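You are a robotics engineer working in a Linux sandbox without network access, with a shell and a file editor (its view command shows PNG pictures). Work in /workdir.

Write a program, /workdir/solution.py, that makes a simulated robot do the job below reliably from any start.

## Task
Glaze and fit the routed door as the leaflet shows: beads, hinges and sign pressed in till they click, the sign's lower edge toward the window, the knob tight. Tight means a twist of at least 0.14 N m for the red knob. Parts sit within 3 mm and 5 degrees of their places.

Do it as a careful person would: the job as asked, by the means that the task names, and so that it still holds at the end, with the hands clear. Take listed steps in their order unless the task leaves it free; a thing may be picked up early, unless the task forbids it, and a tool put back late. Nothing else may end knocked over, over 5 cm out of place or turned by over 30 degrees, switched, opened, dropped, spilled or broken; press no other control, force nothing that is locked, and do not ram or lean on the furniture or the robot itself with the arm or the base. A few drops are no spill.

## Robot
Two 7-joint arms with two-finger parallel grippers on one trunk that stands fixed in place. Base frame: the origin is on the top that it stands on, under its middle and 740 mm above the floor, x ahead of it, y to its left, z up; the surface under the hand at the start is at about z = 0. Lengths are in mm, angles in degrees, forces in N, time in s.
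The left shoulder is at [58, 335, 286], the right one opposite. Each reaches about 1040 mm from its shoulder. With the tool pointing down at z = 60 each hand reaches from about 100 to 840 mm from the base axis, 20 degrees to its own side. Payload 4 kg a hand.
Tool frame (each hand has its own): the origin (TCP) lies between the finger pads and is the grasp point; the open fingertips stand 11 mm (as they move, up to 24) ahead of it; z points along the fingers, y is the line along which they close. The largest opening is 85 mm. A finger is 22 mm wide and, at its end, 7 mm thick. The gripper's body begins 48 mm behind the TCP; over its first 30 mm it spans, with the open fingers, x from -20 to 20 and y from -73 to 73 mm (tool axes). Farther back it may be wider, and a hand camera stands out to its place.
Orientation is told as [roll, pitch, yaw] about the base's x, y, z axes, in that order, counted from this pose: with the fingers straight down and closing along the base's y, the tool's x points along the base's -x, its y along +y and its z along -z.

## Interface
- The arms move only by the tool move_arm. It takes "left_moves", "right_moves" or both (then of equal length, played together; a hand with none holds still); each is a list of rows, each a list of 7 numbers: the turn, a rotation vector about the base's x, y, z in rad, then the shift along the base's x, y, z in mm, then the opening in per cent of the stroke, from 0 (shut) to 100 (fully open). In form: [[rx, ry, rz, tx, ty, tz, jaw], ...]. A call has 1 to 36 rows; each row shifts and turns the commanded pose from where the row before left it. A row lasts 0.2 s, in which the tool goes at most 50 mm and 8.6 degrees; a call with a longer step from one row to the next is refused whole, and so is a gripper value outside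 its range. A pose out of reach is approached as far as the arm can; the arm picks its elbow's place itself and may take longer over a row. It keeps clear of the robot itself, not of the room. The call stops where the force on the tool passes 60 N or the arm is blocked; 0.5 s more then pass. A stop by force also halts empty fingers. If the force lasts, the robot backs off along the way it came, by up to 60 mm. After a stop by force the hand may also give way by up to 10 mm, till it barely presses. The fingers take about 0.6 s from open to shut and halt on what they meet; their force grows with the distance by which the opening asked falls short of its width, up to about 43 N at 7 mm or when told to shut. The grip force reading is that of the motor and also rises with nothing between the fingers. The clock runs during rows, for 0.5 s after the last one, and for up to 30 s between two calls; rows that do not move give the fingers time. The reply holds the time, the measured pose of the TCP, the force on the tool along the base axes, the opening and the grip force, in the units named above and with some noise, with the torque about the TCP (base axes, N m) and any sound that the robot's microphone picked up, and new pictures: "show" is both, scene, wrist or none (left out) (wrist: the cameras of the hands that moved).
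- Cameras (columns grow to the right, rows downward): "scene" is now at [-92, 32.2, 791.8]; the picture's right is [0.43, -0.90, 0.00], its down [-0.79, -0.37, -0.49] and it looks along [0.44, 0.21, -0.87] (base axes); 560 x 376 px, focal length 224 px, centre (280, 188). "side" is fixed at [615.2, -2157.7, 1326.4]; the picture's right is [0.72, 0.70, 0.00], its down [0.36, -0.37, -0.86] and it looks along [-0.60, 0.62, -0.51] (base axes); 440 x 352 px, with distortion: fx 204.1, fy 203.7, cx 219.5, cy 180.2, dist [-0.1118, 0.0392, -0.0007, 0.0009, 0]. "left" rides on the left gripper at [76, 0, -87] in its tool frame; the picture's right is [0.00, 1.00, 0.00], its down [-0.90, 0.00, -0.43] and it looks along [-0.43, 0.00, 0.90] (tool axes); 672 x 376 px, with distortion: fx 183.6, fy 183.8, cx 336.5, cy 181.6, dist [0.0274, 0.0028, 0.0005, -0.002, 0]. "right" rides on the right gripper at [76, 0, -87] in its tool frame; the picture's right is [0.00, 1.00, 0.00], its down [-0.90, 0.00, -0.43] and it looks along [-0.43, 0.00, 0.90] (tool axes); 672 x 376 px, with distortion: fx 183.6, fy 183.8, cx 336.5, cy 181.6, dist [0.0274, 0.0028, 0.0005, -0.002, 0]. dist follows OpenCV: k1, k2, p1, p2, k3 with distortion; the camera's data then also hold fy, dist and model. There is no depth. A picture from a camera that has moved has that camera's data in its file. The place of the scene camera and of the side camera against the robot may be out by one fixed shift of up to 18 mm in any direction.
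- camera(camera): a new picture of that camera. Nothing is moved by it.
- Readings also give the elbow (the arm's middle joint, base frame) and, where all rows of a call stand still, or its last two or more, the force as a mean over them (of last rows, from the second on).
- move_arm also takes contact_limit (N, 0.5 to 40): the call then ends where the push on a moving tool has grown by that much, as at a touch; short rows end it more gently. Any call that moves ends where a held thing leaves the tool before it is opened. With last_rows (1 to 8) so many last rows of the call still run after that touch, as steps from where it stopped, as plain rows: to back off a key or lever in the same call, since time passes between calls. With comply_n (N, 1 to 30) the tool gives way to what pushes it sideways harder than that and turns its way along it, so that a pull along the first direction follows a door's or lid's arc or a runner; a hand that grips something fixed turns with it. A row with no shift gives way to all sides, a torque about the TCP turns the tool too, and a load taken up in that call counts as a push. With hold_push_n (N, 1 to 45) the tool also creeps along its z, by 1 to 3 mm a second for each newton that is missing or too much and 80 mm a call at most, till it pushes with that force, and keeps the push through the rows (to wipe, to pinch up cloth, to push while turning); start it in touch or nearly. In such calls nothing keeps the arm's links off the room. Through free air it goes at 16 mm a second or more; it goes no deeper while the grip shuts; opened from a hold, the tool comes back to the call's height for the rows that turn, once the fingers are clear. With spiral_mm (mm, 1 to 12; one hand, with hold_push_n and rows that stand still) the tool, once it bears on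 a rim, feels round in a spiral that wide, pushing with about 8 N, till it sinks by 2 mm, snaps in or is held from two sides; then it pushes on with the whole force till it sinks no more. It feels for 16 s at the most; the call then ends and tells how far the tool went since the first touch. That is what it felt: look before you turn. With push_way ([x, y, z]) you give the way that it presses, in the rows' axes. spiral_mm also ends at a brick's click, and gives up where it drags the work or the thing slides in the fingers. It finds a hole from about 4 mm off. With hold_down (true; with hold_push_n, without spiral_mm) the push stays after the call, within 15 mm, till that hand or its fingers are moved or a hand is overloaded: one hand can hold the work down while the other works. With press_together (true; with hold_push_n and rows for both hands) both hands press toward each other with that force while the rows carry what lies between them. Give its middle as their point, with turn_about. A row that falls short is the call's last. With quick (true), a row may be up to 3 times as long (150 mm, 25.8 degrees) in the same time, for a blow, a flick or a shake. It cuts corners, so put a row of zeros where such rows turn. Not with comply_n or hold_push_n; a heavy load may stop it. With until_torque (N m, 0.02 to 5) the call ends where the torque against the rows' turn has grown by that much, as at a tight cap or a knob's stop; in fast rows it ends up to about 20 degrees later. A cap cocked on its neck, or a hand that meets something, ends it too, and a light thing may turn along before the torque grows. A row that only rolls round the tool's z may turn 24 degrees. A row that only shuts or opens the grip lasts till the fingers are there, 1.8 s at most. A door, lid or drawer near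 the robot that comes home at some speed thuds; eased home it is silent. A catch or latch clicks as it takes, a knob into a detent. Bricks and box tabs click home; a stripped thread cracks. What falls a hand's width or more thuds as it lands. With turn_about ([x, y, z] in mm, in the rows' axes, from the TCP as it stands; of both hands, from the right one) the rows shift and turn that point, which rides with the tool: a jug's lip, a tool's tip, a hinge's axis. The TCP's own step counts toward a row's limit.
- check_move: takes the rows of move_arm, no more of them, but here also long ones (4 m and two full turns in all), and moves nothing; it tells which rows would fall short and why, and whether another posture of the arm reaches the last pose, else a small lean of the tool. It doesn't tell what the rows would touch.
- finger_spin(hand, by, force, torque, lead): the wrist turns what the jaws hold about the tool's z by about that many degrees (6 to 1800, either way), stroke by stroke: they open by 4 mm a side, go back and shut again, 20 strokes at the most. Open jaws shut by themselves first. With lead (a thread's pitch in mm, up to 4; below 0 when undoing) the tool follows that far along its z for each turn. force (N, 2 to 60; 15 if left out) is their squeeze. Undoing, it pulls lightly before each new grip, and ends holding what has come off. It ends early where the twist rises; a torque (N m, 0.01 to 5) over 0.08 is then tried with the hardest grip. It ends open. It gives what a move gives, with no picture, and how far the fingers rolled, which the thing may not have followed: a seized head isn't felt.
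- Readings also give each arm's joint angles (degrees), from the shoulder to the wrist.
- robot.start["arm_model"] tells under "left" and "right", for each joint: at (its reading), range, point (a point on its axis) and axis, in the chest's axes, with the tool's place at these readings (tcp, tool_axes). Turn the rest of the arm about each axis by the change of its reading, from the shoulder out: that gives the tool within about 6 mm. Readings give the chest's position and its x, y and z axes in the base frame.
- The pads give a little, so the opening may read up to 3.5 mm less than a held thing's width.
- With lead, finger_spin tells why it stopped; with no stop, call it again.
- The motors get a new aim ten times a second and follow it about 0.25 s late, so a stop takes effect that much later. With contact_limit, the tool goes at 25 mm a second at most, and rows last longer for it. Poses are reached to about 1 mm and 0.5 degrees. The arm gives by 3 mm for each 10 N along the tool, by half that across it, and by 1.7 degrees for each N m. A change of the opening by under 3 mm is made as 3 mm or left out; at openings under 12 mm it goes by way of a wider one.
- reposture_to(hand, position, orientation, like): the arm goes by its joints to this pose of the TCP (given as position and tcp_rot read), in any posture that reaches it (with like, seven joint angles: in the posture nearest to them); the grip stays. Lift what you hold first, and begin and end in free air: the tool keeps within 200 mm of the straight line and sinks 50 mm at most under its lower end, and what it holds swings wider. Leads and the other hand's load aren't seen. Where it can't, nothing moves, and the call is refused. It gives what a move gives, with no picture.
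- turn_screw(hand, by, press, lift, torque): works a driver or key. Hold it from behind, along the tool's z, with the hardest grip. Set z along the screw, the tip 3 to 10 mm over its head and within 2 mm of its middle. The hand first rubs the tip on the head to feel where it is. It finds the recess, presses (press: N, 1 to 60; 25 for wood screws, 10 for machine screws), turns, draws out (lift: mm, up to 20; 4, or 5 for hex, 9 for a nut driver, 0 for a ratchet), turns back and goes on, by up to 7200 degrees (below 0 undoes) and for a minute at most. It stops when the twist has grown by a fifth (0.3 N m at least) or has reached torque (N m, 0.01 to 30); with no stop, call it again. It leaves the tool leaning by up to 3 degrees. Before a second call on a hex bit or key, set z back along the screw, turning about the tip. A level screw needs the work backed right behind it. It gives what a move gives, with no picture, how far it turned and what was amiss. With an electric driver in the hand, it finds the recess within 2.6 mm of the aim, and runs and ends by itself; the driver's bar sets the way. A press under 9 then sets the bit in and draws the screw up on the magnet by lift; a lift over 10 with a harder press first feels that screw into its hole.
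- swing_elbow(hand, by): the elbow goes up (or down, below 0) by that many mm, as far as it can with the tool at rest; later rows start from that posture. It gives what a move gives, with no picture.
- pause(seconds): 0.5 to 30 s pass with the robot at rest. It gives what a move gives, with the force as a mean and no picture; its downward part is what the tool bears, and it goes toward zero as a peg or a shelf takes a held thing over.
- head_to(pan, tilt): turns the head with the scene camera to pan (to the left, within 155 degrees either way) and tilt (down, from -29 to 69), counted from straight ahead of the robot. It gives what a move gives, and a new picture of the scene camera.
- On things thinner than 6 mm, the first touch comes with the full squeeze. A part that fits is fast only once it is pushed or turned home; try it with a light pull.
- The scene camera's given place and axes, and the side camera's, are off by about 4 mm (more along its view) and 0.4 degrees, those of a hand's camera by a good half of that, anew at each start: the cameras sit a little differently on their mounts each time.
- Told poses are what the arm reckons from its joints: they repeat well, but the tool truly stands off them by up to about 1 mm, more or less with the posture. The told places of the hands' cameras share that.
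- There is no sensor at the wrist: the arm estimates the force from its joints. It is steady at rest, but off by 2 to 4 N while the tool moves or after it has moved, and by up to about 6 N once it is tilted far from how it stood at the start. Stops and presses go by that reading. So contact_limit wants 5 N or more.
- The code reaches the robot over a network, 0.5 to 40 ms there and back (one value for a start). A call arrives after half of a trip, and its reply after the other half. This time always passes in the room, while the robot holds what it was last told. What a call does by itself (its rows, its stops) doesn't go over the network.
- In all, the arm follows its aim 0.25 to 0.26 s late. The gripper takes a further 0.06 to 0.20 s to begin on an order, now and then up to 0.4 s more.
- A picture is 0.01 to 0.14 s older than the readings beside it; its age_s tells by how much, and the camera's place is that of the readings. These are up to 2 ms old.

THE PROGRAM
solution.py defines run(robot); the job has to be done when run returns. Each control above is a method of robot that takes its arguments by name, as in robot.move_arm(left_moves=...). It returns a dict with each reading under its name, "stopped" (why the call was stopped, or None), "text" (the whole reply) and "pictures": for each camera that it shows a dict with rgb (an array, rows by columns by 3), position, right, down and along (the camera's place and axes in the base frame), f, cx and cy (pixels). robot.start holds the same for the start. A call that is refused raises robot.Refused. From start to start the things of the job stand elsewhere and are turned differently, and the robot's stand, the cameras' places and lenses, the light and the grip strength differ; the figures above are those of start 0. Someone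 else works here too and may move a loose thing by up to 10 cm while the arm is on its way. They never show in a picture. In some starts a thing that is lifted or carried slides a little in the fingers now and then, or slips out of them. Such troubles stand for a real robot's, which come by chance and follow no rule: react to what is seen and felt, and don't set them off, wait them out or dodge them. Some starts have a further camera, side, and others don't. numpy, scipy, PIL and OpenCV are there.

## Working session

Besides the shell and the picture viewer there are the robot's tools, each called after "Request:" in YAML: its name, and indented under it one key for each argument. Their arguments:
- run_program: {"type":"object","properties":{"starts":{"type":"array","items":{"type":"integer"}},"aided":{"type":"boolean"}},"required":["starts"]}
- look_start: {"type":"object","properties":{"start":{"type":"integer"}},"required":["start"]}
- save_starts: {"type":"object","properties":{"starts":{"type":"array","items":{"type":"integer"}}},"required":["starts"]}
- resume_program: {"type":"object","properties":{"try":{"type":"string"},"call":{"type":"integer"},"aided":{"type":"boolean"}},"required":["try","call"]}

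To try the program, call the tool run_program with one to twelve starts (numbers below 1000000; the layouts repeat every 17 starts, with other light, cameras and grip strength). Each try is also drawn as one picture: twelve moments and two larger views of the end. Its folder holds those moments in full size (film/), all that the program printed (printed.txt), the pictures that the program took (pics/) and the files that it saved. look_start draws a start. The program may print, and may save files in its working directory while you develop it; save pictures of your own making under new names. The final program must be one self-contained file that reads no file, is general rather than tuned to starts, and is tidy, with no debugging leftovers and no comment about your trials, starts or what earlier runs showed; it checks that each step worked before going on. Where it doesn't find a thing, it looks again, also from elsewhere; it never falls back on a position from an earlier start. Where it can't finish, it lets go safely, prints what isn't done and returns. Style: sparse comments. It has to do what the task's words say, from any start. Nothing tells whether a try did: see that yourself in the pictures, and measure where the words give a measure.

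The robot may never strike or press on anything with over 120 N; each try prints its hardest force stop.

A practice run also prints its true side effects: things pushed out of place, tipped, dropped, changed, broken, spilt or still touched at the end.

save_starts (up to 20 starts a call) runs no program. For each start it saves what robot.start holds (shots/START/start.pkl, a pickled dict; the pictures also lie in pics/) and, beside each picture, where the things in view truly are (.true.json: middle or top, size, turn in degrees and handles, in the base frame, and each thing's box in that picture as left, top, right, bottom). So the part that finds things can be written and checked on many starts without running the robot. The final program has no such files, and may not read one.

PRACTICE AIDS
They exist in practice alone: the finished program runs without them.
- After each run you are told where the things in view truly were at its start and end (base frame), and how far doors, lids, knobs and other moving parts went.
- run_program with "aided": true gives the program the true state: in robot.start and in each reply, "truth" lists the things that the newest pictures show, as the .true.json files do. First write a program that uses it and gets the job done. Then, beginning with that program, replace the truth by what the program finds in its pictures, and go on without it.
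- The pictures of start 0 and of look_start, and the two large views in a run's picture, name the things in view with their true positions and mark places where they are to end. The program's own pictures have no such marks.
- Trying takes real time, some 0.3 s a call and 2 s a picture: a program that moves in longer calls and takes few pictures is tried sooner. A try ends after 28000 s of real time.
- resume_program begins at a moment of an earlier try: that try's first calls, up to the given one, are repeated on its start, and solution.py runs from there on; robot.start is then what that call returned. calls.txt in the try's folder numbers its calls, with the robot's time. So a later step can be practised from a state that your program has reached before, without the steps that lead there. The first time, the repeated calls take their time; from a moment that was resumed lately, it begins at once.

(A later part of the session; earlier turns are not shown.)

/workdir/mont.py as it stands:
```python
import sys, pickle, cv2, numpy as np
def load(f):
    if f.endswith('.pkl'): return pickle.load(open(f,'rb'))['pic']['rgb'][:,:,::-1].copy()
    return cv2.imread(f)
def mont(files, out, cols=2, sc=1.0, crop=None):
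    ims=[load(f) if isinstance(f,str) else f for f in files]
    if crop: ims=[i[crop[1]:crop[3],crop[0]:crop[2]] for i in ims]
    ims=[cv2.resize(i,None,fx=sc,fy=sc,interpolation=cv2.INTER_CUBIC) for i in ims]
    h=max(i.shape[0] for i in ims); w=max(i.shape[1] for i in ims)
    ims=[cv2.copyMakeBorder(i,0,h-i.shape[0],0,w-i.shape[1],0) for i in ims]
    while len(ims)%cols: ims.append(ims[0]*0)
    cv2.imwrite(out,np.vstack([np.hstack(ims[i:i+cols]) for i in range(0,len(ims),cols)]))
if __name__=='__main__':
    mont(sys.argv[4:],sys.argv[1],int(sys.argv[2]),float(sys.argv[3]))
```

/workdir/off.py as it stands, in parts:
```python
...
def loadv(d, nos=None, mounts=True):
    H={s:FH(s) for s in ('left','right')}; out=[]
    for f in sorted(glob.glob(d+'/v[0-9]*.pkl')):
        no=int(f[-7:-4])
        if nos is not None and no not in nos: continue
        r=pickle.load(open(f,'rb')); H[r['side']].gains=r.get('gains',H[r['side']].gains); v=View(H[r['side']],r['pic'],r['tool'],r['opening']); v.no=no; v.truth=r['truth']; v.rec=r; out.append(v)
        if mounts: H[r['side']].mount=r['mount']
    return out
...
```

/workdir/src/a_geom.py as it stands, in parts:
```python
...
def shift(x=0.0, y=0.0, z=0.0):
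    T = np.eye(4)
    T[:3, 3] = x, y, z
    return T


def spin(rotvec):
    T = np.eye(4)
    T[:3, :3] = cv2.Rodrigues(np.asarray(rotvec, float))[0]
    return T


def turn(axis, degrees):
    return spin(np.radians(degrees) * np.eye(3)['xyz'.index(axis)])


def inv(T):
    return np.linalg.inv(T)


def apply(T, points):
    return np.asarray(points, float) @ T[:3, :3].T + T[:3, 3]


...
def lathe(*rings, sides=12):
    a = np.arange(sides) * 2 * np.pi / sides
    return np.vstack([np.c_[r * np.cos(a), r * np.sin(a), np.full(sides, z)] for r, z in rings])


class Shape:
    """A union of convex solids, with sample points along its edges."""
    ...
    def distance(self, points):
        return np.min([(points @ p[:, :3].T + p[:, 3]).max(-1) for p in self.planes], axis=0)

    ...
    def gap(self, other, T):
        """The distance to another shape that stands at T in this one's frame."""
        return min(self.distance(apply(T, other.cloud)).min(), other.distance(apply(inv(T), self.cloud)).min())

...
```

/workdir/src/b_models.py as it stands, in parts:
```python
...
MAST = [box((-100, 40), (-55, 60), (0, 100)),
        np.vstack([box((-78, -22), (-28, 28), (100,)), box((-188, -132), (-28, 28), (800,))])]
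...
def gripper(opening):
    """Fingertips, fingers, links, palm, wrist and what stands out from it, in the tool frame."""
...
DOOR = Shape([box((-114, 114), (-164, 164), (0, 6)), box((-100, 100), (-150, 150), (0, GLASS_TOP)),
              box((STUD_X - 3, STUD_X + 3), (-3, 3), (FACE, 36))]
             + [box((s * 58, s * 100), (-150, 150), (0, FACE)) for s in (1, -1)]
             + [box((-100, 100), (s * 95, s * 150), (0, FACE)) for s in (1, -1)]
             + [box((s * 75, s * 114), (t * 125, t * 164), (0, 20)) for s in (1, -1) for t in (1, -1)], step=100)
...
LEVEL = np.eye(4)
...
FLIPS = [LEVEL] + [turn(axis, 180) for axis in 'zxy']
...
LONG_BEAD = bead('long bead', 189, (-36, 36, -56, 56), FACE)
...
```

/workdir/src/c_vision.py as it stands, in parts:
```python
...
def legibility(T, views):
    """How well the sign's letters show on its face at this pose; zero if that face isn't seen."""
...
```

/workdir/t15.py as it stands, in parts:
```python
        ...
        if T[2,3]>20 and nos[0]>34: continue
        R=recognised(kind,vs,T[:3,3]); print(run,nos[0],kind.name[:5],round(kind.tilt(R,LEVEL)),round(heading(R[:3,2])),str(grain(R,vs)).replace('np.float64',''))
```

Request:
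run_program:
  starts: [153,155,156,157,158,159,161,162,164,166,168,171]

```text
start 153: the program ran to its end; ended at 669 s after 445 calls; force stops 0; side effects: none; picture: runs/054_start153/film.png
truly, at the start (base frame, mm): window pane middle [211.0, 521.0, 16.0], turned -84.0 degrees; long glazing bead middle [381.0, -11.0, 9.0], turned -2.0 degrees; long glazing bead middle [380.0, -44.0, 9.0], turned -2.0 degrees; short glazing bead middle [439.0, -146.0, 6.0], turned -2.0 degrees; short glazing bead middle [146.0, 16.0, 6.0], turned -74.0 degrees; first aid sign middle [349.0, -97.0, 6.0], turned 103.0 degrees; knock-in hinge middle [170.0, 688.0, 13.0], turned 86.0 degrees; knock-in hinge middle [547.0, 580.0, 13.0], turned 109.0 degrees; red knob middle [201.0, -79.0, 16.0], turned -100.0 degrees; hinge block middle [390.0, 600.0, 8.0], turned -90.0 degrees; pane rest middle [315.0, 509.0, 7.0], turned 11.0 degrees; routed door frame middle [350.0, 210.0, 21.0], turned -90.0 degrees; leaflet middle [615.0, 178.0, 133.0], turned -87.0 degrees; end board middle [360.0, -266.0, 46.0], turned -90.0 degrees; end board middle [360.0, -310.0, 46.0], turned -90.0 degrees; grooved shelf middle [360.0, -354.0, 42.0], turned -90.0 degrees
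truly, at the end (base frame, mm): window pane middle [350.0, 209.0, 21.0], turned 90.0 degrees; long glazing bead middle [381.0, -11.0, 9.0], turned -2.0 degrees; long glazing bead middle [380.0, -44.0, 9.0], turned -2.0 degrees; short glazing bead middle [439.0, -146.0, 6.0], turned -2.0 degrees; short glazing bead middle [146.0, 16.0, 6.0], turned -74.0 degrees; first aid sign middle [349.0, 333.0, 27.0], turned -90.0 degrees; knock-in hinge middle [436.0, 295.0, 31.0], turned -90.0 degrees; knock-in hinge middle [547.0, 580.0, 13.0], turned 109.0 degrees; red knob middle [201.0, -79.0, 16.0], turned -100.0 degrees; routed door frame middle [350.0, 210.0, 21.0], turned -90.0 degrees; leaflet middle [615.0, 178.0, 133.0], turned -87.0 degrees; pane rest middle [315.0, 509.0, 7.0], turned 11.0 degrees; guard rail middle [245.0, -680.0, 6.0], turned 0.0 degrees; guard rail middle [200.0, -585.0, 6.0], turned 0.0 degrees; hinge block middle [390.0, 600.0, 8.0], turned -90.0 degrees; plain side middle [360.0, -486.0, 41.0], turned 180.0 degrees

start 155: the program ran to its end; ended at 574 s after 374 calls; force stops 0; side effects: none; picture: runs/054_start155/film.png
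truly, at the start (base frame, mm): window pane middle [300.0, 463.0, 22.0], turned 3.0 degrees; long glazing bead middle [395.0, 0.0, 9.0], turned -4.0 degrees; long glazing bead middle [390.0, -36.0, 9.0], turned 0.0 degrees; short glazing bead middle [214.0, -143.0, 6.0], turned -158.0 degrees; short glazing bead middle [460.0, -171.0, 6.0], turned 106.0 degrees; first aid sign middle [359.0, -150.0, 6.0], turned 168.0 degrees; knock-in hinge middle [349.0, 628.0, 20.0], turned -128.0 degrees; knock-in hinge middle [436.0, 465.0, 13.0], turned 81.0 degrees; red knob middle [100.0, -82.0, 16.0], turned 156.0 degrees; pane rest middle [300.0, 463.0, 7.0], turned 3.0 degrees; routed door frame middle [350.0, 210.0, 21.0], turned -90.0 degrees; hinge block middle [386.0, 584.0, 8.0], turned -86.0 degrees; leaflet middle [630.0, 178.0, 133.0], turned -91.0 degrees; end board middle [360.0, -266.0, 46.0], turned -90.0 degrees; end board middle [360.0, -310.0, 46.0], turned -90.0 degrees
truly, at the end (base frame, mm): window pane middle [349.0, 209.0, 21.0], turned 90.0 degrees; long glazing bead middle [395.0, 0.0, 9.0], turned -4.0 degrees; long glazing bead middle [390.0, -36.0, 9.0], turned 0.0 degrees; short glazing bead middle [214.0, -143.0, 6.0], turned -158.0 degrees; short glazing bead middle [460.0, -171.0, 6.0], turned 106.0 degrees; first aid sign middle [349.0, 332.0, 27.0], turned -90.0 degrees; knock-in hinge middle [349.0, 628.0, 20.0], turned -128.0 degrees; knock-in hinge middle [436.0, 294.0, 31.0], turned -91.0 degrees; red knob middle [100.0, -82.0, 16.0], turned 156.0 degrees; routed door frame middle [349.0, 209.0, 21.0], turned -90.0 degrees; pane rest middle [300.0, 463.0, 7.0], turned 3.0 degrees; leaflet middle [630.0, 178.0, 133.0], turned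 -91.0 degrees; guard rail middle [245.0, -680.0, 6.0], turned 0.0 degrees; guard rail middle [200.0, -585.0, 6.0], turned 0.0 degrees; hinge block middle [386.0, 584.0, 8.0], turned -86.0 degrees; plain side middle [360.0, -486.0, 41.0], turned 180.0 degrees

start 156: the program ran to its end; ended at 1186 s after 802 calls; force stops 0; side effects: none; picture: runs/054_start156/film.png
truly, at the start (base frame, mm): window pane middle [173.0, 585.0, 16.0], turned -66.0 degrees; long glazing bead middle [364.0, 99.0, 9.0], turned -6.0 degrees; long glazing bead middle [356.0, 1.0, 9.0], turned 10.0 degrees; short glazing bead middle [279.0, -77.0, 6.0], turned 121.0 degrees; short glazing bead middle [488.0, 8.0, 6.0], turned -2.0 degrees; first aid sign middle [208.0, 92.0, 6.0], turned -172.0 degrees; knock-in hinge middle [280.0, 751.0, 13.0], turned -143.0 degrees; knock-in hinge middle [565.0, 658.0, 13.0], turned 20.0 degrees; red knob middle [193.0, -42.0, 16.0], turned 118.0 degrees; leaflet middle [604.0, 321.0, 133.0], turned -90.0 degrees; end board middle [360.0, -166.0, 46.0], turned -90.0 degrees; routed door frame middle [350.0, 310.0, 21.0], turned -90.0 degrees; pane rest middle [294.0, 575.0, 7.0], turned 22.0 degrees; end board middle [360.0, -210.0, 46.0], turned -90.0 degrees; hinge block middle [390.0, 700.0, 8.0], turned -90.0 degrees; grooved shelf middle [360.0, -254.0, 42.0], turned -90.0 degrees
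truly, at the end (base frame, mm): window pane middle [350.0, 308.0, 21.0], turned 90.0 degrees; long glazing bead middle [345.0, 87.0, 6.0], turned -9.0 degrees; long glazing bead middle [356.0, 1.0, 9.0], turned 10.0 degrees; first aid sign middle [225.0, 141.0, 13.0], turned -165.0 degrees; knock-in hinge middle [436.0, 394.0, 31.0], turned -90.0 degrees; red knob middle [193.0, -42.0, 16.0], turned 118.0 degrees; routed door frame middle [349.0, 309.0, 21.0], turned -90.0 degrees; leaflet middle [604.0, 321.0, 133.0], turned -90.0 degrees; pane rest middle [294.0, 575.0, 7.0], turned 22.0 degrees; guard rail middle [200.0, -675.0, 6.0], turned 0.0 degrees; guard rail middle [245.0, -580.0, 6.0], turned 0.0 degrees; hinge block middle [390.0, 700.0, 8.0], turned -90.0 degrees; guard rail middle [200.0, -485.0, 6.0], turned 0.0 degrees; door rest middle [360.0, -845.0, 9.0], turned 0.0 degrees; plain side middle [360.0, -386.0, 41.0], turned 180.0 degrees; hinge side middle [360.0, -335.0, 47.0], turned 180.0 degrees
FAILED sign a finger met something beside the sign

start 157: the program ran to its end; ended at 606 s after 396 calls; force stops 0; side effects: none; picture: runs/054_start157/film.png
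truly, at the start (base frame, mm): window pane middle [284.0, 412.0, 22.0], turned -11.0 degrees; long glazing bead middle [303.0, -60.0, 9.0], turned -1.0 degrees; long glazing bead middle [307.0, -111.0, 9.0], turned -1.0 degrees; short glazing bead middle [139.0, -201.0, 6.0], turned -17.0 degrees; short glazing bead middle [309.0, -220.0, 6.0], turned -129.0 degrees; knock-in hinge middle [554.0, 431.0, 13.0], turned -104.0 degrees; knock-in hinge middle [537.0, 572.0, 13.0], turned 65.0 degrees; leaflet middle [564.0, 61.0, 133.0], turned -87.0 degrees; pane rest middle [284.0, 412.0, 7.0], turned -11.0 degrees; hinge block middle [340.0, 550.0, 8.0], turned -90.0 degrees; routed door frame middle [300.0, 160.0, 21.0], turned -90.0 degrees; end board middle [310.0, -316.0, 46.0], turned -90.0 degrees
truly, at the end (base frame, mm): window pane middle [301.0, 160.0, 21.0], turned -90.0 degrees; long glazing bead middle [303.0, -60.0, 9.0], turned -1.0 degrees; long glazing bead middle [307.0, -111.0, 9.0], turned -1.0 degrees; short glazing bead middle [139.0, -201.0, 6.0], turned -17.0 degrees; first aid sign middle [300.0, 283.0, 27.0], turned -90.0 degrees; knock-in hinge middle [387.0, 245.0, 31.0], turned -90.0 degrees; red knob middle [105.0, 72.0, 16.0], turned -103.0 degrees; routed door frame middle [300.0, 160.0, 21.0], turned -90.0 degrees; pane rest middle [283.0, 413.0, 7.0], turned -12.0 degrees; hinge block middle [340.0, 550.0, 8.0], turned -90.0 degrees; leaflet middle [564.0, 61.0, 133.0], turned -87.0 degrees

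start 158: the program ran to its end; ended at 546 s after 377 calls; force stops 0; side effects: none; picture: runs/054_start158/film.png
truly, at the start (base frame, mm): window pane middle [250.0, 552.0, 21.0], turned -172.0 degrees; long glazing bead middle [178.0, 350.0, 6.0], turned -97.0 degrees; long glazing bead middle [124.0, 86.0, 6.0], turned -79.0 degrees; short glazing bead middle [308.0, 14.0, 6.0], turned -6.0 degrees; short glazing bead middle [419.0, -56.0, 6.0], turned 83.0 degrees; first aid sign middle [423.0, 73.0, 6.0], turned 112.0 degrees; knock-in hinge middle [214.0, 736.0, 13.0], turned 154.0 degrees; knock-in hinge middle [487.0, 592.0, 13.0], turned 88.0 degrees; red knob middle [230.0, -18.0, 16.0], turned 158.0 degrees; pane rest middle [316.0, 576.0, 7.0], turned 6.0 degrees; end board middle [360.0, -166.0, 46.0], turned -90.0 degrees; hinge block middle [390.0, 700.0, 8.0], turned -90.0 degrees; leaflet middle [613.0, 290.0, 133.0], turned -86.0 degrees; end board middle [360.0, -210.0, 46.0], turned -90.0 degrees; routed door frame middle [350.0, 310.0, 21.0], turned -90.0 degrees; grooved shelf middle [360.0, -254.0, 42.0], turned -90.0 degrees
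truly, at the end (base frame, mm): window pane middle [349.0, 309.0, 21.0], turned 90.0 degrees; long glazing bead middle [178.0, 350.0, 6.0], turned -97.0 degrees; long glazing bead middle [124.0, 86.0, 6.0], turned -79.0 degrees; short glazing bead middle [308.0, 14.0, 6.0], turned -6.0 degrees; first aid sign middle [349.0, 432.0, 27.0], turned -90.0 degrees; knock-in hinge middle [214.0, 736.0, 13.0], turned 154.0 degrees; knock-in hinge middle [436.0, 394.0, 31.0], turned -90.0 degrees; red knob middle [230.0, -18.0, 16.0], turned 158.0 degrees; routed door frame middle [349.0, 309.0, 21.0], turned -90.0 degrees; leaflet middle [613.0, 290.0, 133.0], turned -86.0 degrees; pane rest middle [316.0, 576.0, 7.0], turned 6.0 degrees; guard rail middle [200.0, -675.0, 6.0], turned 0.0 degrees; guard rail middle [245.0, -580.0, 6.0], turned 0.0 degrees; hinge block middle [390.0, 700.0, 8.0], turned -90.0 degrees; guard rail middle [200.0, -485.0, 6.0], turned 0.0 degrees; door rest middle [360.0, -845.0, 9.0], turned 0.0 degrees
FAILED sign the sign could not be reached

start 159: the program ran to its end; ended at 434 s after 292 calls; force stops 0; side effects: none; picture: runs/054_start159/film.png
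truly, at the start (base frame, mm): window pane middle [193.0, 440.0, 18.0], turned 177.0 degrees; long glazing bead middle [371.0, 20.0, 9.0], turned -1.0 degrees; long glazing bead middle [360.0, -34.0, 9.0], turned -8.0 degrees; short glazing bead middle [377.0, -126.0, 6.0], turned -158.0 degrees; short glazing bead middle [599.0, -99.0, 6.0], turned -102.0 degrees; first aid sign middle [191.0, 0.0, 6.0], turned -46.0 degrees; knock-in hinge middle [423.0, 427.0, 13.0], turned 177.0 degrees; knock-in hinge middle [502.0, 472.0, 13.0], turned 127.0 degrees; red knob middle [281.0, -163.0, 16.0], turned -101.0 degrees; hinge block middle [390.0, 600.0, 8.0], turned -90.0 degrees; pane rest middle [284.0, 473.0, 7.0], turned 5.0 degrees; end board middle [360.0, -266.0, 46.0], turned -90.0 degrees; routed door frame middle [350.0, 210.0, 21.0], turned -90.0 degrees; leaflet middle [613.0, 161.0, 133.0], turned -93.0 degrees; end board middle [360.0, -310.0, 46.0], turned -90.0 degrees; grooved shelf middle [360.0, -354.0, 42.0], turned -90.0 degrees
truly, at the end (base frame, mm): window pane middle [351.0, 209.0, 21.0], turned 90.0 degrees; long glazing bead middle [371.0, 20.0, 9.0], turned -1.0 degrees; long glazing bead middle [360.0, -34.0, 9.0], turned -8.0 degrees; first aid sign middle [350.0, 333.0, 27.0], turned -90.0 degrees; knock-in hinge middle [437.0, 294.0, 31.0], turned -90.0 degrees; knock-in hinge middle [502.0, 472.0, 13.0], turned 127.0 degrees; routed door frame middle [350.0, 210.0, 21.0], turned -90.0 degrees; leaflet middle [613.0, 161.0, 133.0], turned -93.0 degrees; pane rest middle [285.0, 473.0, 7.0], turned 5.0 degrees; guard rail middle [245.0, -680.0, 6.0], turned 0.0 degrees; guard rail middle [200.0, -585.0, 6.0], turned 0.0 degrees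; hinge block middle [390.0, 600.0, 8.0], turned -90.0 degrees; plain side middle [360.0, -486.0, 41.0], turned 180.0 degrees; guard rail middle [200.0, -775.0, 6.0], turned 0.0 degrees; hinge side middle [360.0, -435.0, 47.0], turned 180.0 degrees; grooved shelf middle [360.0, -398.0, 42.0], turned -90.0 degrees

start 161: the program ran to its end; ended at 390 s after 248 calls; force stops 0; side effects: none; picture: runs/054_start161/film.png
truly, at the start (base frame, mm): window pane middle [273.0, 454.0, 22.0], turned -171.0 degrees; long glazing bead middle [345.0, 13.0, 9.0], turned -2.0 degrees; long glazing bead middle [386.0, -46.0, 9.0], turned 9.0 degrees; short glazing bead middle [500.0, -188.0, 6.0], turned 52.0 degrees; short glazing bead middle [375.0, -108.0, 6.0], turned 75.0 degrees; first aid sign middle [137.0, -15.0, 6.0], turned -140.0 degrees; knock-in hinge middle [471.0, 410.0, 13.0], turned 157.0 degrees; knock-in hinge middle [276.0, 595.0, 13.0], turned 63.0 degrees; red knob middle [378.0, -167.0, 16.0], turned -145.0 degrees; leaflet middle [615.0, 153.0, 133.0], turned -93.0 degrees; routed door frame middle [350.0, 210.0, 21.0], turned -90.0 degrees; end board middle [360.0, -266.0, 46.0], turned -90.0 degrees; pane rest middle [295.0, 477.0, 7.0], turned 13.0 degrees; end board middle [360.0, -310.0, 46.0], turned -90.0 degrees; hinge block middle [390.0, 600.0, 8.0], turned -90.0 degrees; grooved shelf middle [360.0, -354.0, 42.0], turned -90.0 degrees
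truly, at the end (base frame, mm): window pane middle [351.0, 209.0, 21.0], turned 90.0 degrees; long glazing bead middle [345.0, 13.0, 9.0], turned -2.0 degrees; long glazing bead middle [386.0, -46.0, 9.0], turned 9.0 degrees; short glazing bead middle [375.0, -108.0, 6.0], turned 75.0 degrees; first aid sign middle [350.0, 332.0, 27.0], turned -90.0 degrees; knock-in hinge middle [436.0, 294.0, 31.0], turned -89.0 degrees; knock-in hinge middle [276.0, 595.0, 13.0], turned 63.0 degrees; routed door frame middle [350.0, 209.0, 21.0], turned -90.0 degrees; leaflet middle [615.0, 153.0, 133.0], turned -93.0 degrees; pane rest middle [295.0, 477.0, 7.0], turned 13.0 degrees; guard rail middle [245.0, -680.0, 6.0], turned 0.0 degrees; guard rail middle [200.0, -585.0, 6.0], turned 0.0 degrees; hinge block middle [390.0, 600.0, 8.0], turned -90.0 degrees; plain side middle [360.0, -486.0, 41.0], turned 180.0 degrees; guard rail middle [200.0, -775.0, 6.0], turned 0.0 degrees; hinge side middle [360.0, -435.0, 47.0], turned 180.0 degrees

start 162: the program ran to its end; ended at 854 s after 560 calls; force stops 0; side effects: none; picture: runs/054_start162/film.png
truly, at the start (base frame, mm): window pane middle [277.0, 408.0, 22.0], turned -170.0 degrees; long glazing bead middle [307.0, -44.0, 9.0], turned -5.0 degrees; long glazing bead middle [330.0, -100.0, 9.0], turned 0.0 degrees; short glazing bead middle [341.0, -182.0, 6.0], turned -137.0 degrees; short glazing bead middle [160.0, -125.0, 6.0], turned 68.0 degrees; knock-in hinge middle [456.0, 569.0, 13.0], turned -164.0 degrees; red knob middle [423.0, -145.0, 16.0], turned 139.0 degrees; hinge block middle [340.0, 550.0, 8.0], turned -90.0 degrees; leaflet middle [555.0, 111.0, 133.0], turned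 -87.0 degrees; pane rest middle [301.0, 433.0, 7.0], turned 21.0 degrees; routed door frame middle [300.0, 160.0, 21.0], turned -90.0 degrees; end board middle [310.0, -316.0, 46.0], turned -90.0 degrees; end board middle [310.0, -360.0, 46.0], turned -90.0 degrees
truly, at the end (base frame, mm): window pane middle [300.0, 160.0, 21.0], turned 90.0 degrees; long glazing bead middle [307.0, -44.0, 9.0], turned -5.0 degrees; long glazing bead middle [330.0, -100.0, 9.0], turned 0.0 degrees; short glazing bead middle [160.0, -125.0, 6.0], turned 68.0 degrees; first aid sign middle [301.0, 283.0, 27.0], turned -90.0 degrees; knock-in hinge middle [387.0, 245.0, 31.0], turned -90.0 degrees; knock-in hinge middle [437.0, 406.0, 24.0], turned -22.0 degrees; routed door frame middle [300.0, 160.0, 21.0], turned -90.0 degrees; pane rest middle [301.0, 433.0, 7.0], turned 21.0 degrees; leaflet middle [555.0, 111.0, 133.0], turned -87.0 degrees; plain side middle [310.0, -536.0, 41.0], turned 180.0 degrees; hinge side middle [310.0, -485.0, 47.0], turned 180.0 degrees; guard rail middle [150.0, -635.0, 6.0], turned 0.0 degrees; guard rail middle [195.0, -730.0, 6.0], turned 0.0 degrees; hinge block middle [340.0, 550.0, 8.0], turned -90.0 degrees; grooved shelf middle [310.0, -448.0, 42.0], turned -90.0 degrees

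start 164: the program ran to its end; ended at 404 s after 275 calls; force stops 0; side effects: none; picture: runs/054_start164/film.png
truly, at the start (base frame, mm): window pane middle [257.0, 462.0, 20.0], turned -171.0 degrees; long glazing bead middle [318.0, -6.0, 9.0], turned 11.0 degrees; long glazing bead middle [574.0, -58.0, 6.0], turned 164.0 degrees; short glazing bead middle [419.0, -96.0, 6.0], turned -172.0 degrees; short glazing bead middle [556.0, -241.0, 6.0], turned -108.0 degrees; first aid sign middle [143.0, 148.0, 6.0], turned 88.0 degrees; knock-in hinge middle [278.0, 592.0, 13.0], turned -98.0 degrees; knock-in hinge middle [447.0, 454.0, 13.0], turned 159.0 degrees; red knob middle [256.0, -183.0, 16.0], turned -109.0 degrees; pane rest middle [333.0, 490.0, 7.0], turned 1.0 degrees; hinge block middle [390.0, 600.0, 8.0], turned -90.0 degrees; end board middle [360.0, -266.0, 46.0], turned -90.0 degrees; leaflet middle [632.0, 225.0, 133.0], turned -90.0 degrees; end board middle [360.0, -310.0, 46.0], turned -90.0 degrees; routed door frame middle [350.0, 210.0, 21.0], turned -90.0 degrees; grooved shelf middle [360.0, -354.0, 42.0], turned -90.0 degrees
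truly, at the end (base frame, mm): window pane middle [350.0, 210.0, 21.0], turned -90.0 degrees; long glazing bead middle [318.0, -6.0, 9.0], turned 11.0 degrees; long glazing bead middle [574.0, -58.0, 6.0], turned 164.0 degrees; short glazing bead middle [419.0, -96.0, 6.0], turned -172.0 degrees; short glazing bead middle [556.0, -241.0, 6.0], turned -108.0 degrees; first aid sign middle [349.0, 333.0, 27.0], turned -90.0 degrees; knock-in hinge middle [278.0, 592.0, 13.0], turned -98.0 degrees; knock-in hinge middle [436.0, 295.0, 31.0], turned -90.0 degrees; red knob middle [256.0, -183.0, 16.0], turned -109.0 degrees; routed door frame middle [349.0, 210.0, 21.0], turned -90.0 degrees; leaflet middle [633.0, 225.0, 133.0], turned -90.0 degrees; pane rest middle [333.0, 490.0, 7.0], turned 1.0 degrees; guard rail middle [245.0, -680.0, 6.0], turned 0.0 degrees; guard rail middle [200.0, -585.0, 6.0], turned 0.0 degrees; hinge block middle [390.0, 600.0, 8.0], turned -90.0 degrees; plain side middle [360.0, -486.0, 41.0], turned 180.0 degrees

start 166: the program ran to its end; ended at 413 s after 283 calls; force stops 0; side effects: none; picture: runs/054_start166/film.png
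truly, at the start (base frame, mm): window pane middle [301.0, 582.0, 22.0], turned 0.0 degrees; long glazing bead middle [342.0, 105.0, 9.0], turned 10.0 degrees; long glazing bead middle [454.0, 37.0, 6.0], turned 13.0 degrees; short glazing bead middle [528.0, -31.0, 6.0], turned -88.0 degrees; short glazing bead middle [364.0, -65.0, 6.0], turned 86.0 degrees; first aid sign middle [159.0, 41.0, 6.0], turned -57.0 degrees; knock-in hinge middle [240.0, 685.0, 13.0], turned -120.0 degrees; knock-in hinge middle [567.0, 689.0, 13.0], turned -152.0 degrees; red knob middle [305.0, 15.0, 16.0], turned -166.0 degrees; hinge block middle [390.0, 700.0, 8.0], turned -90.0 degrees; leaflet middle [600.0, 362.0, 133.0], turned -82.0 degrees; end board middle [360.0, -166.0, 46.0], turned -90.0 degrees; pane rest middle [301.0, 582.0, 7.0], turned 0.0 degrees; end board middle [360.0, -210.0, 46.0], turned -90.0 degrees; grooved shelf middle [360.0, -254.0, 42.0], turned -90.0 degrees; routed door frame middle [350.0, 310.0, 21.0], turned -90.0 degrees
truly, at the end (base frame, mm): window pane middle [349.0, 311.0, 21.0], turned 90.0 degrees; long glazing bead middle [342.0, 105.0, 9.0], turned 10.0 degrees; long glazing bead middle [454.0, 37.0, 6.0], turned 13.0 degrees; first aid sign middle [349.0, 434.0, 27.0], turned -90.0 degrees; knock-in hinge middle [436.0, 396.0, 31.0], turned -90.0 degrees; knock-in hinge middle [567.0, 689.0, 13.0], turned -152.0 degrees; red knob middle [305.0, 15.0, 16.0], turned -166.0 degrees; routed door frame middle [349.0, 311.0, 21.0], turned -90.0 degrees; leaflet middle [600.0, 362.0, 133.0], turned -82.0 degrees; pane rest middle [301.0, 582.0, 7.0], turned 0.0 degrees; guard rail middle [200.0, -675.0, 6.0], turned 0.0 degrees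; guard rail middle [245.0, -580.0, 6.0], turned 0.0 degrees; hinge block middle [390.0, 700.0, 8.0], turned -90.0 degrees; guard rail middle [200.0, -485.0, 6.0], turned 0.0 degrees; door rest middle [360.0, -845.0, 9.0], turned 0.0 degrees; plain side middle [360.0, -386.0, 41.0], turned 180.0 degrees

start 168: the program ran to its end; ended at 423 s after 293 calls; force stops 0; side effects: none; picture: runs/054_start168/film.png
truly, at the start (base frame, mm): window pane middle [712.0, 298.0, 16.0], turned 33.0 degrees; long glazing bead middle [146.0, 14.0, 9.0], turned -34.0 degrees; long glazing bead middle [165.0, 318.0, 6.0], turned 51.0 degrees; short glazing bead middle [306.0, -206.0, 6.0], turned 68.0 degrees; first aid sign middle [-20.0, 152.0, 6.0], turned -15.0 degrees; knock-in hinge middle [482.0, 585.0, 13.0], turned -15.0 degrees; knock-in hinge middle [671.0, 539.0, 13.0], turned 42.0 degrees; red knob middle [243.0, -151.0, 16.0], turned -19.0 degrees; leaflet middle [492.0, 9.0, 133.0], turned -135.0 degrees; pane rest middle [516.0, 368.0, 7.0], turned -45.0 degrees; hinge block middle [643.0, 405.0, 8.0], turned -129.0 degrees; routed door frame middle [325.0, 184.0, 21.0], turned -135.0 degrees
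truly, at the end (base frame, mm): window pane middle [324.0, 185.0, 21.0], turned -135.0 degrees; long glazing bead middle [146.0, 14.0, 9.0], turned -34.0 degrees; long glazing bead middle [165.0, 318.0, 6.0], turned 51.0 degrees; first aid sign middle [412.0, 272.0, 27.0], turned -135.0 degrees; knock-in hinge middle [482.0, 585.0, 13.0], turned -15.0 degrees; knock-in hinge middle [447.0, 184.0, 31.0], turned -135.0 degrees; routed door frame middle [325.0, 185.0, 21.0], turned -135.0 degrees; leaflet middle [492.0, 9.0, 133.0], turned -135.0 degrees; pane rest middle [514.0, 365.0, 7.0], turned -47.0 degrees; hinge block middle [635.0, 389.0, 8.0], turned -127.0 degrees

start 171: the program ran to its end; ended at 351 s after 234 calls; force stops 0; side effects: none; picture: runs/054_start171/film.png
truly, at the start (base frame, mm): window pane middle [115.0, 583.0, 22.0], turned 6.0 degrees; long glazing bead middle [246.0, 120.0, 9.0], turned 2.0 degrees; long glazing bead middle [289.0, 61.0, 9.0], turned -2.0 degrees; short glazing bead middle [470.0, 0.0, 6.0], turned -171.0 degrees; short glazing bead middle [245.0, -38.0, 6.0], turned -59.0 degrees; first aid sign middle [112.0, 52.0, 6.0], turned -109.0 degrees; knock-in hinge middle [298.0, 547.0, 13.0], turned -106.0 degrees; knock-in hinge middle [376.0, 580.0, 13.0], turned 125.0 degrees; red knob middle [375.0, -137.0, 16.0], turned 95.0 degrees; leaflet middle [529.0, -580.0, 133.0], turned -90.0 degrees; hinge side middle [260.0, -335.0, 47.0], turned 180.0 degrees; grooved shelf middle [260.0, -298.0, 42.0], turned -90.0 degrees; plain side middle [260.0, -386.0, 41.0], turned 180.0 degrees; grooved shelf middle [260.0, -254.0, 42.0], turned -90.0 degrees; end board middle [260.0, -210.0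, 46.0], turned -90.0 degrees; board stand middle [260.0, -276.0, 15.0], turned -90.0 degrees
truly, at the end (base frame, mm): window pane middle [251.0, 310.0, 21.0], turned -90.0 degrees; long glazing bead middle [246.0, 120.0, 9.0], turned 2.0 degrees; long glazing bead middle [289.0, 61.0, 9.0], turned -2.0 degrees; first aid sign middle [251.0, 433.0, 27.0], turned -90.0 degrees; knock-in hinge middle [337.0, 395.0, 31.0], turned -90.0 degrees; knock-in hinge middle [376.0, 580.0, 13.0], turned 125.0 degrees; routed door frame middle [251.0, 310.0, 21.0], turned -90.0 degrees; leaflet middle [501.0, 288.0, 133.0], turned -90.0 degrees; pane rest middle [138.0, 574.0, 7.0], turned 0.0 degrees; guard rail middle [145.0, -580.0, 6.0], turned 0.0 degrees; hinge block middle [290.0, 700.0, 8.0], turned -90.0 degrees; guard rail middle [100.0, -675.0, 6.0], turned 0.0 degrees; door rest middle [260.0, -845.0, 9.0], turned 0.0 degrees; leaflet middle [529.0, -580.0, 133.0], turned -90.0 degrees; guard rail middle [100.0, -485.0, 6.0], turned 0.0 degrees; plain side middle [260.0, -386.0, 41.0], turned 180.0 degrees
```

```bash
cd /workdir; for s in 156 158; do echo "== $s"; sed -n '/STEP 1 sign/,/hinge/p' runs/054_start$s/trace.txt | grep -E "found|pick|set down|TROUBLE|DROP|refused|drag|handover|met|secure|touch" | sed -E 's/^\[([0-9]+)[^]]*\] /\1 /; s/ +/ /g' | cut -c1-110; done
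```

```text
== 156
118 found sign [207.8 92.64 5.8 ] [ 0. 0. -81.88] like 0.96 [20, 21, 22] 
118 pick left cost 1.39 lean 0.00 at 0.00 fits True 40
131 DROPPED sign [235.94 144.88 63.71] 3 14
131 TROUBLE the sign slipped out of the left hand
142 found sign [225.08 141.86 13.35] [ 43.14 -33.57 -69.96] like 0.95 [24, 25, 26] 
142 pick right cost 32.36 lean 40.44 at 41.03 fits False 26
156 met [-1.01 2.09 10.95]
157 TROUBLE a finger met something beside the sign
169 found sign [225.06 140.95 12.9 ] [ 40.76 -30.87 -70.84] like 0.94 [28, 29, 30] 
169 pick right cost 61.80 lean 43.81 at 41.03 fits False 26
177 met [-0.82 0.45 17.23]
178 TROUBLE a finger met something beside the sign
191 found sign [225.27 141.2 12.87] [ 39.55 -30.38 -71.08] like 0.93 [32, 33, 34] 
191 pick left cost 68.98 lean 44.86 at 41.03 fits False 19
206 met [-0.06 -0.61 15.56]
207 TROUBLE a finger met something beside the sign
219 found sign [224.99 141.67 13.8 ] [ 42.16 -32.39 -70.19] like 0.95 [36, 37, 38] 
219 pick right cost 74.26 lean 41.85 at 41.03 fits False 19
234 met [-0.5 0.13 12.11]
235 TROUBLE a finger met something beside the sign
247 found sign [225.07 140.94 12.98] [ 40.53 -30.76 -70.83] like 0.94 [40, 41, 42] 
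247 pick left cost 89.19 lean 44.01 at 41.03 fits False 26
262 met [-0.76 -0.31 18.17]
263 TROUBLE a finger met something beside the sign
275 found sign [225.15 141.77 13.5 ] [ 42.13 -32.52 -70.3 ] like 0.95 [44, 45, 46] 
275 pick right cost 89.38 lean 41.79 at 41.03 fits False 19
290 met [-0.44 1.48 9.53]
291 TROUBLE a finger met something beside the sign
303 found sign [224.95 140.85 13. ] [ 40.2 -30.52 -71.38] like 0.94 [48, 49, 50] 
303 pick left cost 109.64 lean 44.47 at 41.03 fits False 19
318 met [-0.95 -0.03 15.33]
319 TROUBLE a finger met something beside the sign
331 found sign [225. 141.54 13.35] [ 41.54 -32.19 -70.64] like 0.95 [52, 53, 54] 
331 pick right cost 130.58 lean 42.41 at 41.03 fits False 19
346 met [-0.12 0.24 12.05]
347 TROUBLE a finger met something beside the sign
359 found sign [224.97 141.06 12.99] [ 39.93 -30.46 -71.23] like 0.93 [56, 57, 58] 
359 pick left cost 139.66 lean 43.58 at 38.53 fits False 26
374 met [-0.65 -1.56 17.24]
375 TROUBLE a finger met something beside the sign
387 found sign [225.01 141.66 13.63] [ 41.02 -32.31 -70.54] like 0.95 [60, 61, 62] 
387 pick right cost 137.71 lean 41.58 at 38.53 fits False 26
402 met [-0.68 0.3 15.66]
403 TROUBLE a finger met something beside the sign
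416 found sign [225.01 141.01 12.77] [ 40.23 -30.77 -71.06] like 0.94 [64, 65, 66] 
416 pick left cost 158.25 lean 44.03 at 30.97 fits False 26
430 met [-0.73 -0.73 16.98]
431 TROUBLE a finger met something beside the sign
== 158
113 found sign [422.85 73.06 5.8 ] [ 0. -0. -158.36] like 0.96 [20, 21, 22] 
113 pick left cost 0.69 lean 0.00 at 0.00 fits True 40
130 DROPPED sign [355.51 402.26 63.51] 22 25
130 TROUBLE the sign slipped out of the left hand
140 found sign [350.67 375.23 28.98] [ 1.32 126.74 127.39] like 0.93 [24, 25, 26] 
140 pick right cost 31.01 lean 25.62 at 46.61 fits False 26
158 handover [370. 0. 95.] at 0.00 pitch 0.00
201 >> the left tool went since the first touch: [-0.5, -1.3, -1.1]
210 touch 0.00
212 secure sign 0.00 False
223 found sign [349.53 432.13 27.14] [-176.76 0.68 -0.01] like 0.97 [32, 33, 34] 
223 TROUBLE the sign could not be reached
244 found sign [349.69 431.95 27.07] [-177.88 0.64 0.16] like 0.97 [37, 38, 39] 
244 TROUBLE the sign could not be reached
253 found sign [349.62 432.1 26.58] [ -0.53 -179.5 -13.37] like 0.97 [40, 41, 42] 
253 TROUBLE the sign could not be reached
262 found sign [349.53 431.93 27.18] [-177.87 0.59 0.23] like 0.96 [43, 44, 45] 
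262 TROUBLE the sign could not be reached
271 found sign [349.61 431.91 26.83] [-178.28 0.66 0.17] like 0.97 [46, 47, 48] 
271 TROUBLE the sign could not be reached
280 found sign [349.66 431.91 27.14] [-177.65 0.65 0.1 ] like 0.97 [49, 50, 51] 
280 TROUBLE the sign could not be reached
289 found sign [349.61 431.97 27.08] [-177.85 0.69 0.07] like 0.96 [52, 53, 54] 
289 TROUBLE the sign could not be reached
298 found sign [349.6 431.91 27.09] [-178.03 0.67 0.19] like 0.96 [55, 56, 57] 
298 TROUBLE the sign could not be reached
307 found sign [349.67 432.06 27.17] [-176.6 0.62 0.12] like 0.97 [58, 59, 60] 
307 TROUBLE the sign could not be reached
316 found sign [349.71 431.94 27.03] [-177.38 0.7 -0.02] like 0.96 [61, 62, 63] 
316 TROUBLE the sign could not be reached
325 found sign [349.51 432.04 27.16] [-177.13 0.63 0.19] like 0.97 [64, 65, 66] 
325 TROUBLE the sign could not be reached
```

```bash
cd /workdir && cat > t60.py <<'EOF'
from off import *
ims=[]
for d,nos in (('054_start156',[24,25,26,27]),('054_start158',[24,25,26,27,28,29,30,31])):
    for v in loadv('runs/'+d,nos):
        im=v.rgb[20:300,170:500,::-1].copy(); cv2.putText(im,str(v.no),(3,24),0,.8,(0,255,255),2); ims.append(im)
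mont(ims,'v/a.png',4,1.0)
vs=loadv('runs/054_start158',[24,25,26]); T=shift(350.67,375.23,28.98)@spin(np.radians([1.32,126.74,127.39]))
print([[round(float(legibility(T@f,[v])),2) for v in vs] for f in FLIPS])
EOF
python3 t60.py; grep -h "legibility (" runs/054_start158/trace.txt; grep -h "legibility (" runs/03[4-9]*/trace.txt runs/04*/trace.txt runs/054*/trace.txt | sed -E 's/.*legibility//; s/np.float64//g; s/[(),]/ /g' | awk '{printf "%.2f/%.2f ", $1,$2}' | tr ' ' '\n' | sort -n | tr '\n' ' '
```

```text
[[0.0, 0.0, 0.0], [0.0, 0.0, 0.0], [0.0, 0.0, 0.0], [0.0, 0.0, 0.0]]
[198 291s cpu20 w5] legibility (np.float64(-0.23099296699893024), np.float64(-0.2276418319954283))
-0.23/-0.23 -0.20/-0.08 0.03/-0.28 0.03/-0.28 0.11/-0.27 0.14/-0.14 0.15/-0.33 0.16/-0.24 0.23/-0.42 0.25/-0.32 0.26/-0.33 0.26/-0.33 0.27/-0.30 0.29/-0.27 0.29/-0.30 0.30/-0.28 0.30/-0.30 0.30/-0.30 0.30/-0.37 0.32/-0.36 0.33/-0.22 0.36/-0.31 0.37/-0.30 0.38/-0.28 0.39/-0.33 0.40/-0.22 0.40/-0.35 0.42/-0.33 0.42/-0.38 0.44/-0.28 0.44/-0.29 0.44/-0.35 0.45/-0.31 0.46/-0.22 0.47/-0.27 0.48/-0.31 0.49/-0.31 0.49/-0.31 0.49/-0.33 0.49/-0.38 0.51/-0.28 0.52/-0.31 0.52/-0.33 0.53/-0.32 0.55/-0.32 0.58/-0.31 
```

View /workdir/v/a.png

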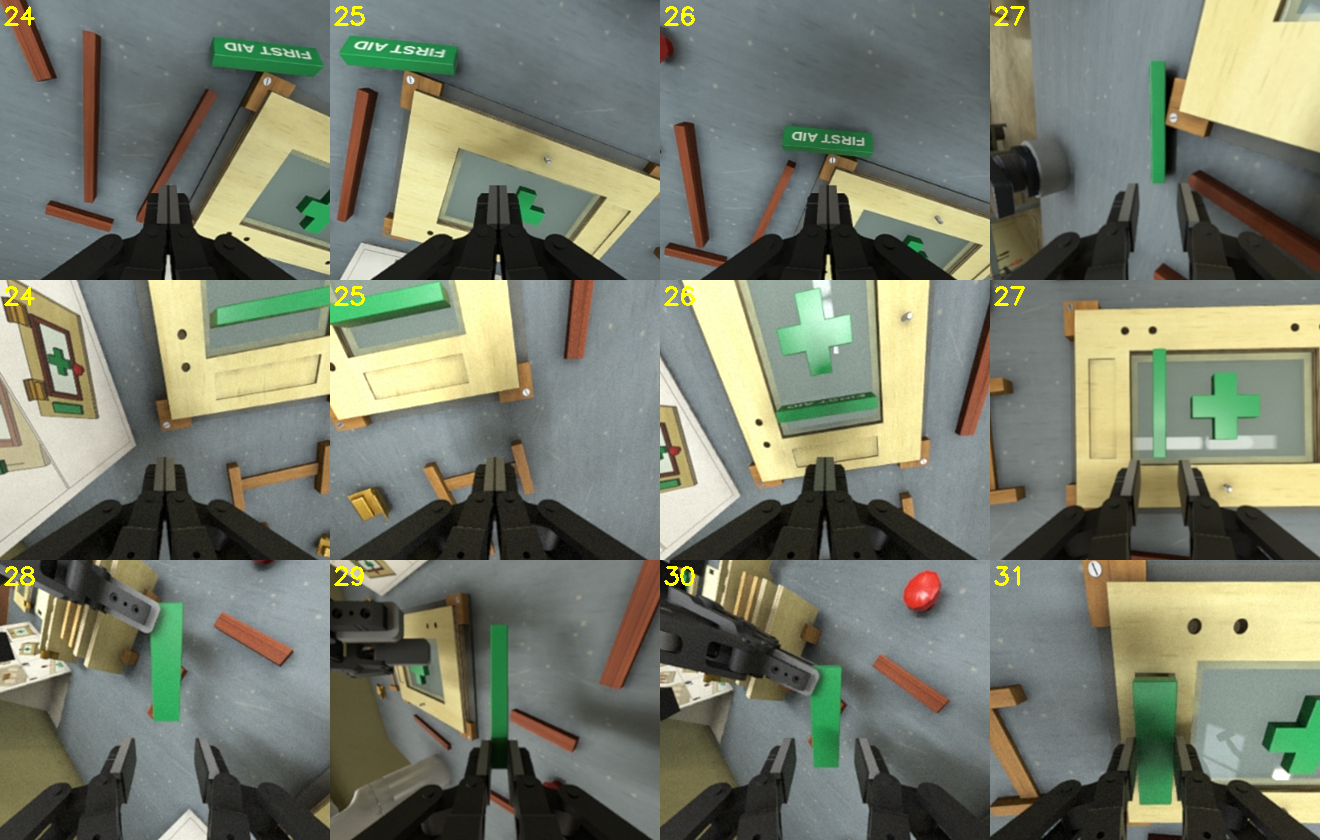

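```bash
cd /workdir && grep -l "legibility (np.float64(-0.20" runs/0*/trace.txt; grep -h -B3 -A6 "legibility (np.float64(-0.20" runs/0*/trace.txt | cut -c1-130; cat > t61.py <<'EOF'
from off import *
ims=[]
for no,m in ((27,10.95),(31,17.23),(35,15.56),(39,12.11),(43,18.17),(47,9.53)):
    v=loadv('runs/054_start156',[no])[0]; door=v.rec['door']; T=v.tool@shift(z=45-m); op=round(v.rec['opening'])
    G=gripper(op); bead=shift(345,87,5.5)@turn('z',81+90)@turn('x',90)
    P=apply(T,G.cloud); d=DOOR.distance(apply(inv(door),P)); i=d.argmin()
    out=[]
    for yaw in (-9,81):
        bead=shift(345,87,5.5)@turn('z',yaw)@turn('x',90); out.append(round(float(G.gap(LONG_BEAD.body,inv(T)@bead)),1))
    print(no,v.hand.side,op,'tcp',T[:3,3],'z',T[:3,2],'door gap',round(float(G.gap(DOOR,inv(T)@door)),1),'at',G.cloud[i],'low',round(P[:,2].min(),1),'bead',out, 'robot',round(float(Shape(MAST+[lathe((46,0),(46,340))+(58,y,0) for y in (335,-335)],step=100).distance(P).min())))
EOF
python3 t61.py; grep -A3 "^\[15[5-6] " runs/054_start156/trace.txt | cut -c1-200
```

```text
27 right 26 tcp [259.69 106.53  44.16] z [-0.65  0.04 -0.76] door gap 20.0 at [11.   26.   16.73] low 11.8 bead [0.8, 24.0] robot 188
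31 right 26 tcp [266.01 105.02  46.45] z [-0.69  0.04 -0.72] door gap 21.2 at [11.   26.   16.73] low 14.1 bead [3.1, 21.4] robot 194
35 left 19 tcp [265.15 106.19  44.94] z [-0.7   0.03 -0.71] door gap 21.8 at [-14.  -26.  -19.8] low 14.7 bead [3.7, 20.5] robot 195
39 right 19 tcp [261.26 106.19  45.43] z [-0.67  0.04 -0.74] door gap 21.3 at [11.  22.5 17.2] low 15.0 bead [4.0, 23.8] robot 192
43 left 26 tcp [266.69 105.36  47.2 ] z [-0.69  0.04 -0.72] door gap 20.8 at [-11.   -26.    16.73] low 14.8 bead [3.8, 21.7] robot 195
47 right 19 tcp [259.79 106.75  43.07] z [-0.67  0.04 -0.75] door gap 21.0 at [ 14.   26.  -19.8] low 12.6 bead [1.6, 22.7] robot 190
[156 232s cpu16 w4] met [-1.01  2.09 10.95]
[157 232s cpu16 w4] TROUBLE a finger met something beside the sign
[169 245s cpu18 w4] found sign [225.06 140.95  12.9 ] [ 40.76 -30.87 -70.84] like 0.94 [28, 29, 30] 
[169 245s cpu22 w4] pick right cost 61.80 lean 43.81 at 41.03 fits False 26
```

```bash
cd /workdir && grep -E -B4 -A7 "legibility \((np.float64\()?-0.(19|20)" runs/0*/trace.txt | cut -c1-150
```

```text
runs/054_start159/trace.txt-[151 208s cpu15 w3] pick right cost 7.62 lean 28.81 at -2.48 fits True 40
runs/054_start159/trace.txt-[167 234s cpu16 w4] pregrasp 27 [-0.4   0.74  0.1  -0.08  0.06 -0.18] like 0.93 0.96
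runs/054_start159/trace.txt-[170 239s cpu16 w4] shut 26.10 off [ 0.87 -0.05  0.29]
runs/054_start159/trace.txt-[178 249s cpu16 w4] in hand 28 [-0.    0.01 -1.85] like 0.94 0.95
runs/054_start159/trace.txt:[178 249s cpu16 w4] legibility (np.float64(-0.19890253959618834), np.float64(-0.08033452928164422))
runs/054_start159/trace.txt-[178 249s cpu16 w4] door [ 1.24  0.47 -0.02] 0.18
runs/054_start159/trace.txt-[179 251s cpu16 w4]   at [-1.22  0.74 -2.45  0.01 -0.2   0.1 ] stopped in row 7 (right hand): the force
runs/054_start159/trace.txt-[181 262s cpu16 w4]    >> the right tool went since the first touch: [-0.2, -1.6, 0.3]
runs/054_start159/trace.txt-[181 262s cpu16 w4]   at [ 0.61 -1.36 -1.34 -1.36 -0.42  1.28] stopped in row 3 (right hand): it sank a
runs/054_start159/trace.txt-[182 266s cpu16 w5]    >> heard: snap
runs/054_start159/trace.txt-[182 266s cpu16 w5]   end [-1.31 -0.64 -0.42  1.49 -0.31 -0.54]
runs/054_start159/trace.txt-[184 268s cpu16 w5] STEP 2 hinge
```

```bash
cd /workdir && grep -E "sign|DROP" runs/054_start159/trace.txt | cut -c1-130; cat > t62.py <<'EOF'
from off import *
ims=[]
for v in loadv('runs/054_start159',[24,25,26,27,28]):
    im=v.rgb[20:330,200:470,::-1].copy(); cv2.putText(im,str(v.no),(3,24),0,.8,(0,255,255),2); ims.append(im)
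mont(ims,'v/a.png',5,1.0)
T=v.tool@v.rec['load'][1]
for f in (LEVEL,turn('z',180)): print([round(float(legibility(T@f@shift(x,0,0),[v])),2) for x in range(-6,7)])
EOF
python3 t62.py
```

```text
[75 107s cpu7 w2] DROPPED pane [194.15 438.24  70.06] 1 19
[119 168s cpu9 w3] STEP 1 sign
[129 179s cpu12 w3] found sign [191.45  -0.82   5.8 ] [ 0.   -0.   43.55] like 0.95 [20, 21, 22] 
[141 197s cpu12 w3] DROPPED sign [250.67 124.02  63.99] 7 18
[141 197s cpu12 w3] TROUBLE the sign slipped out of the left hand
[151 208s cpu14 w3] found sign [237.15 122.66  24.95] [ -4.03 -22.83  18.66] like 0.95 [24, 25, 26] 
[212 313s cpu20 w5] DROPPED hinge [426.13 401.02  70.28] 5 17
[-0.38, -0.27, -0.18, -0.15, -0.22, -0.32, -0.2, 0.19, 0.53, 0.42, -0.0, -0.28, -0.27]
[-0.16, -0.17, -0.31, -0.38, -0.27, -0.09, -0.08, -0.23, -0.33, -0.28, -0.14, -0.07, -0.15]
```

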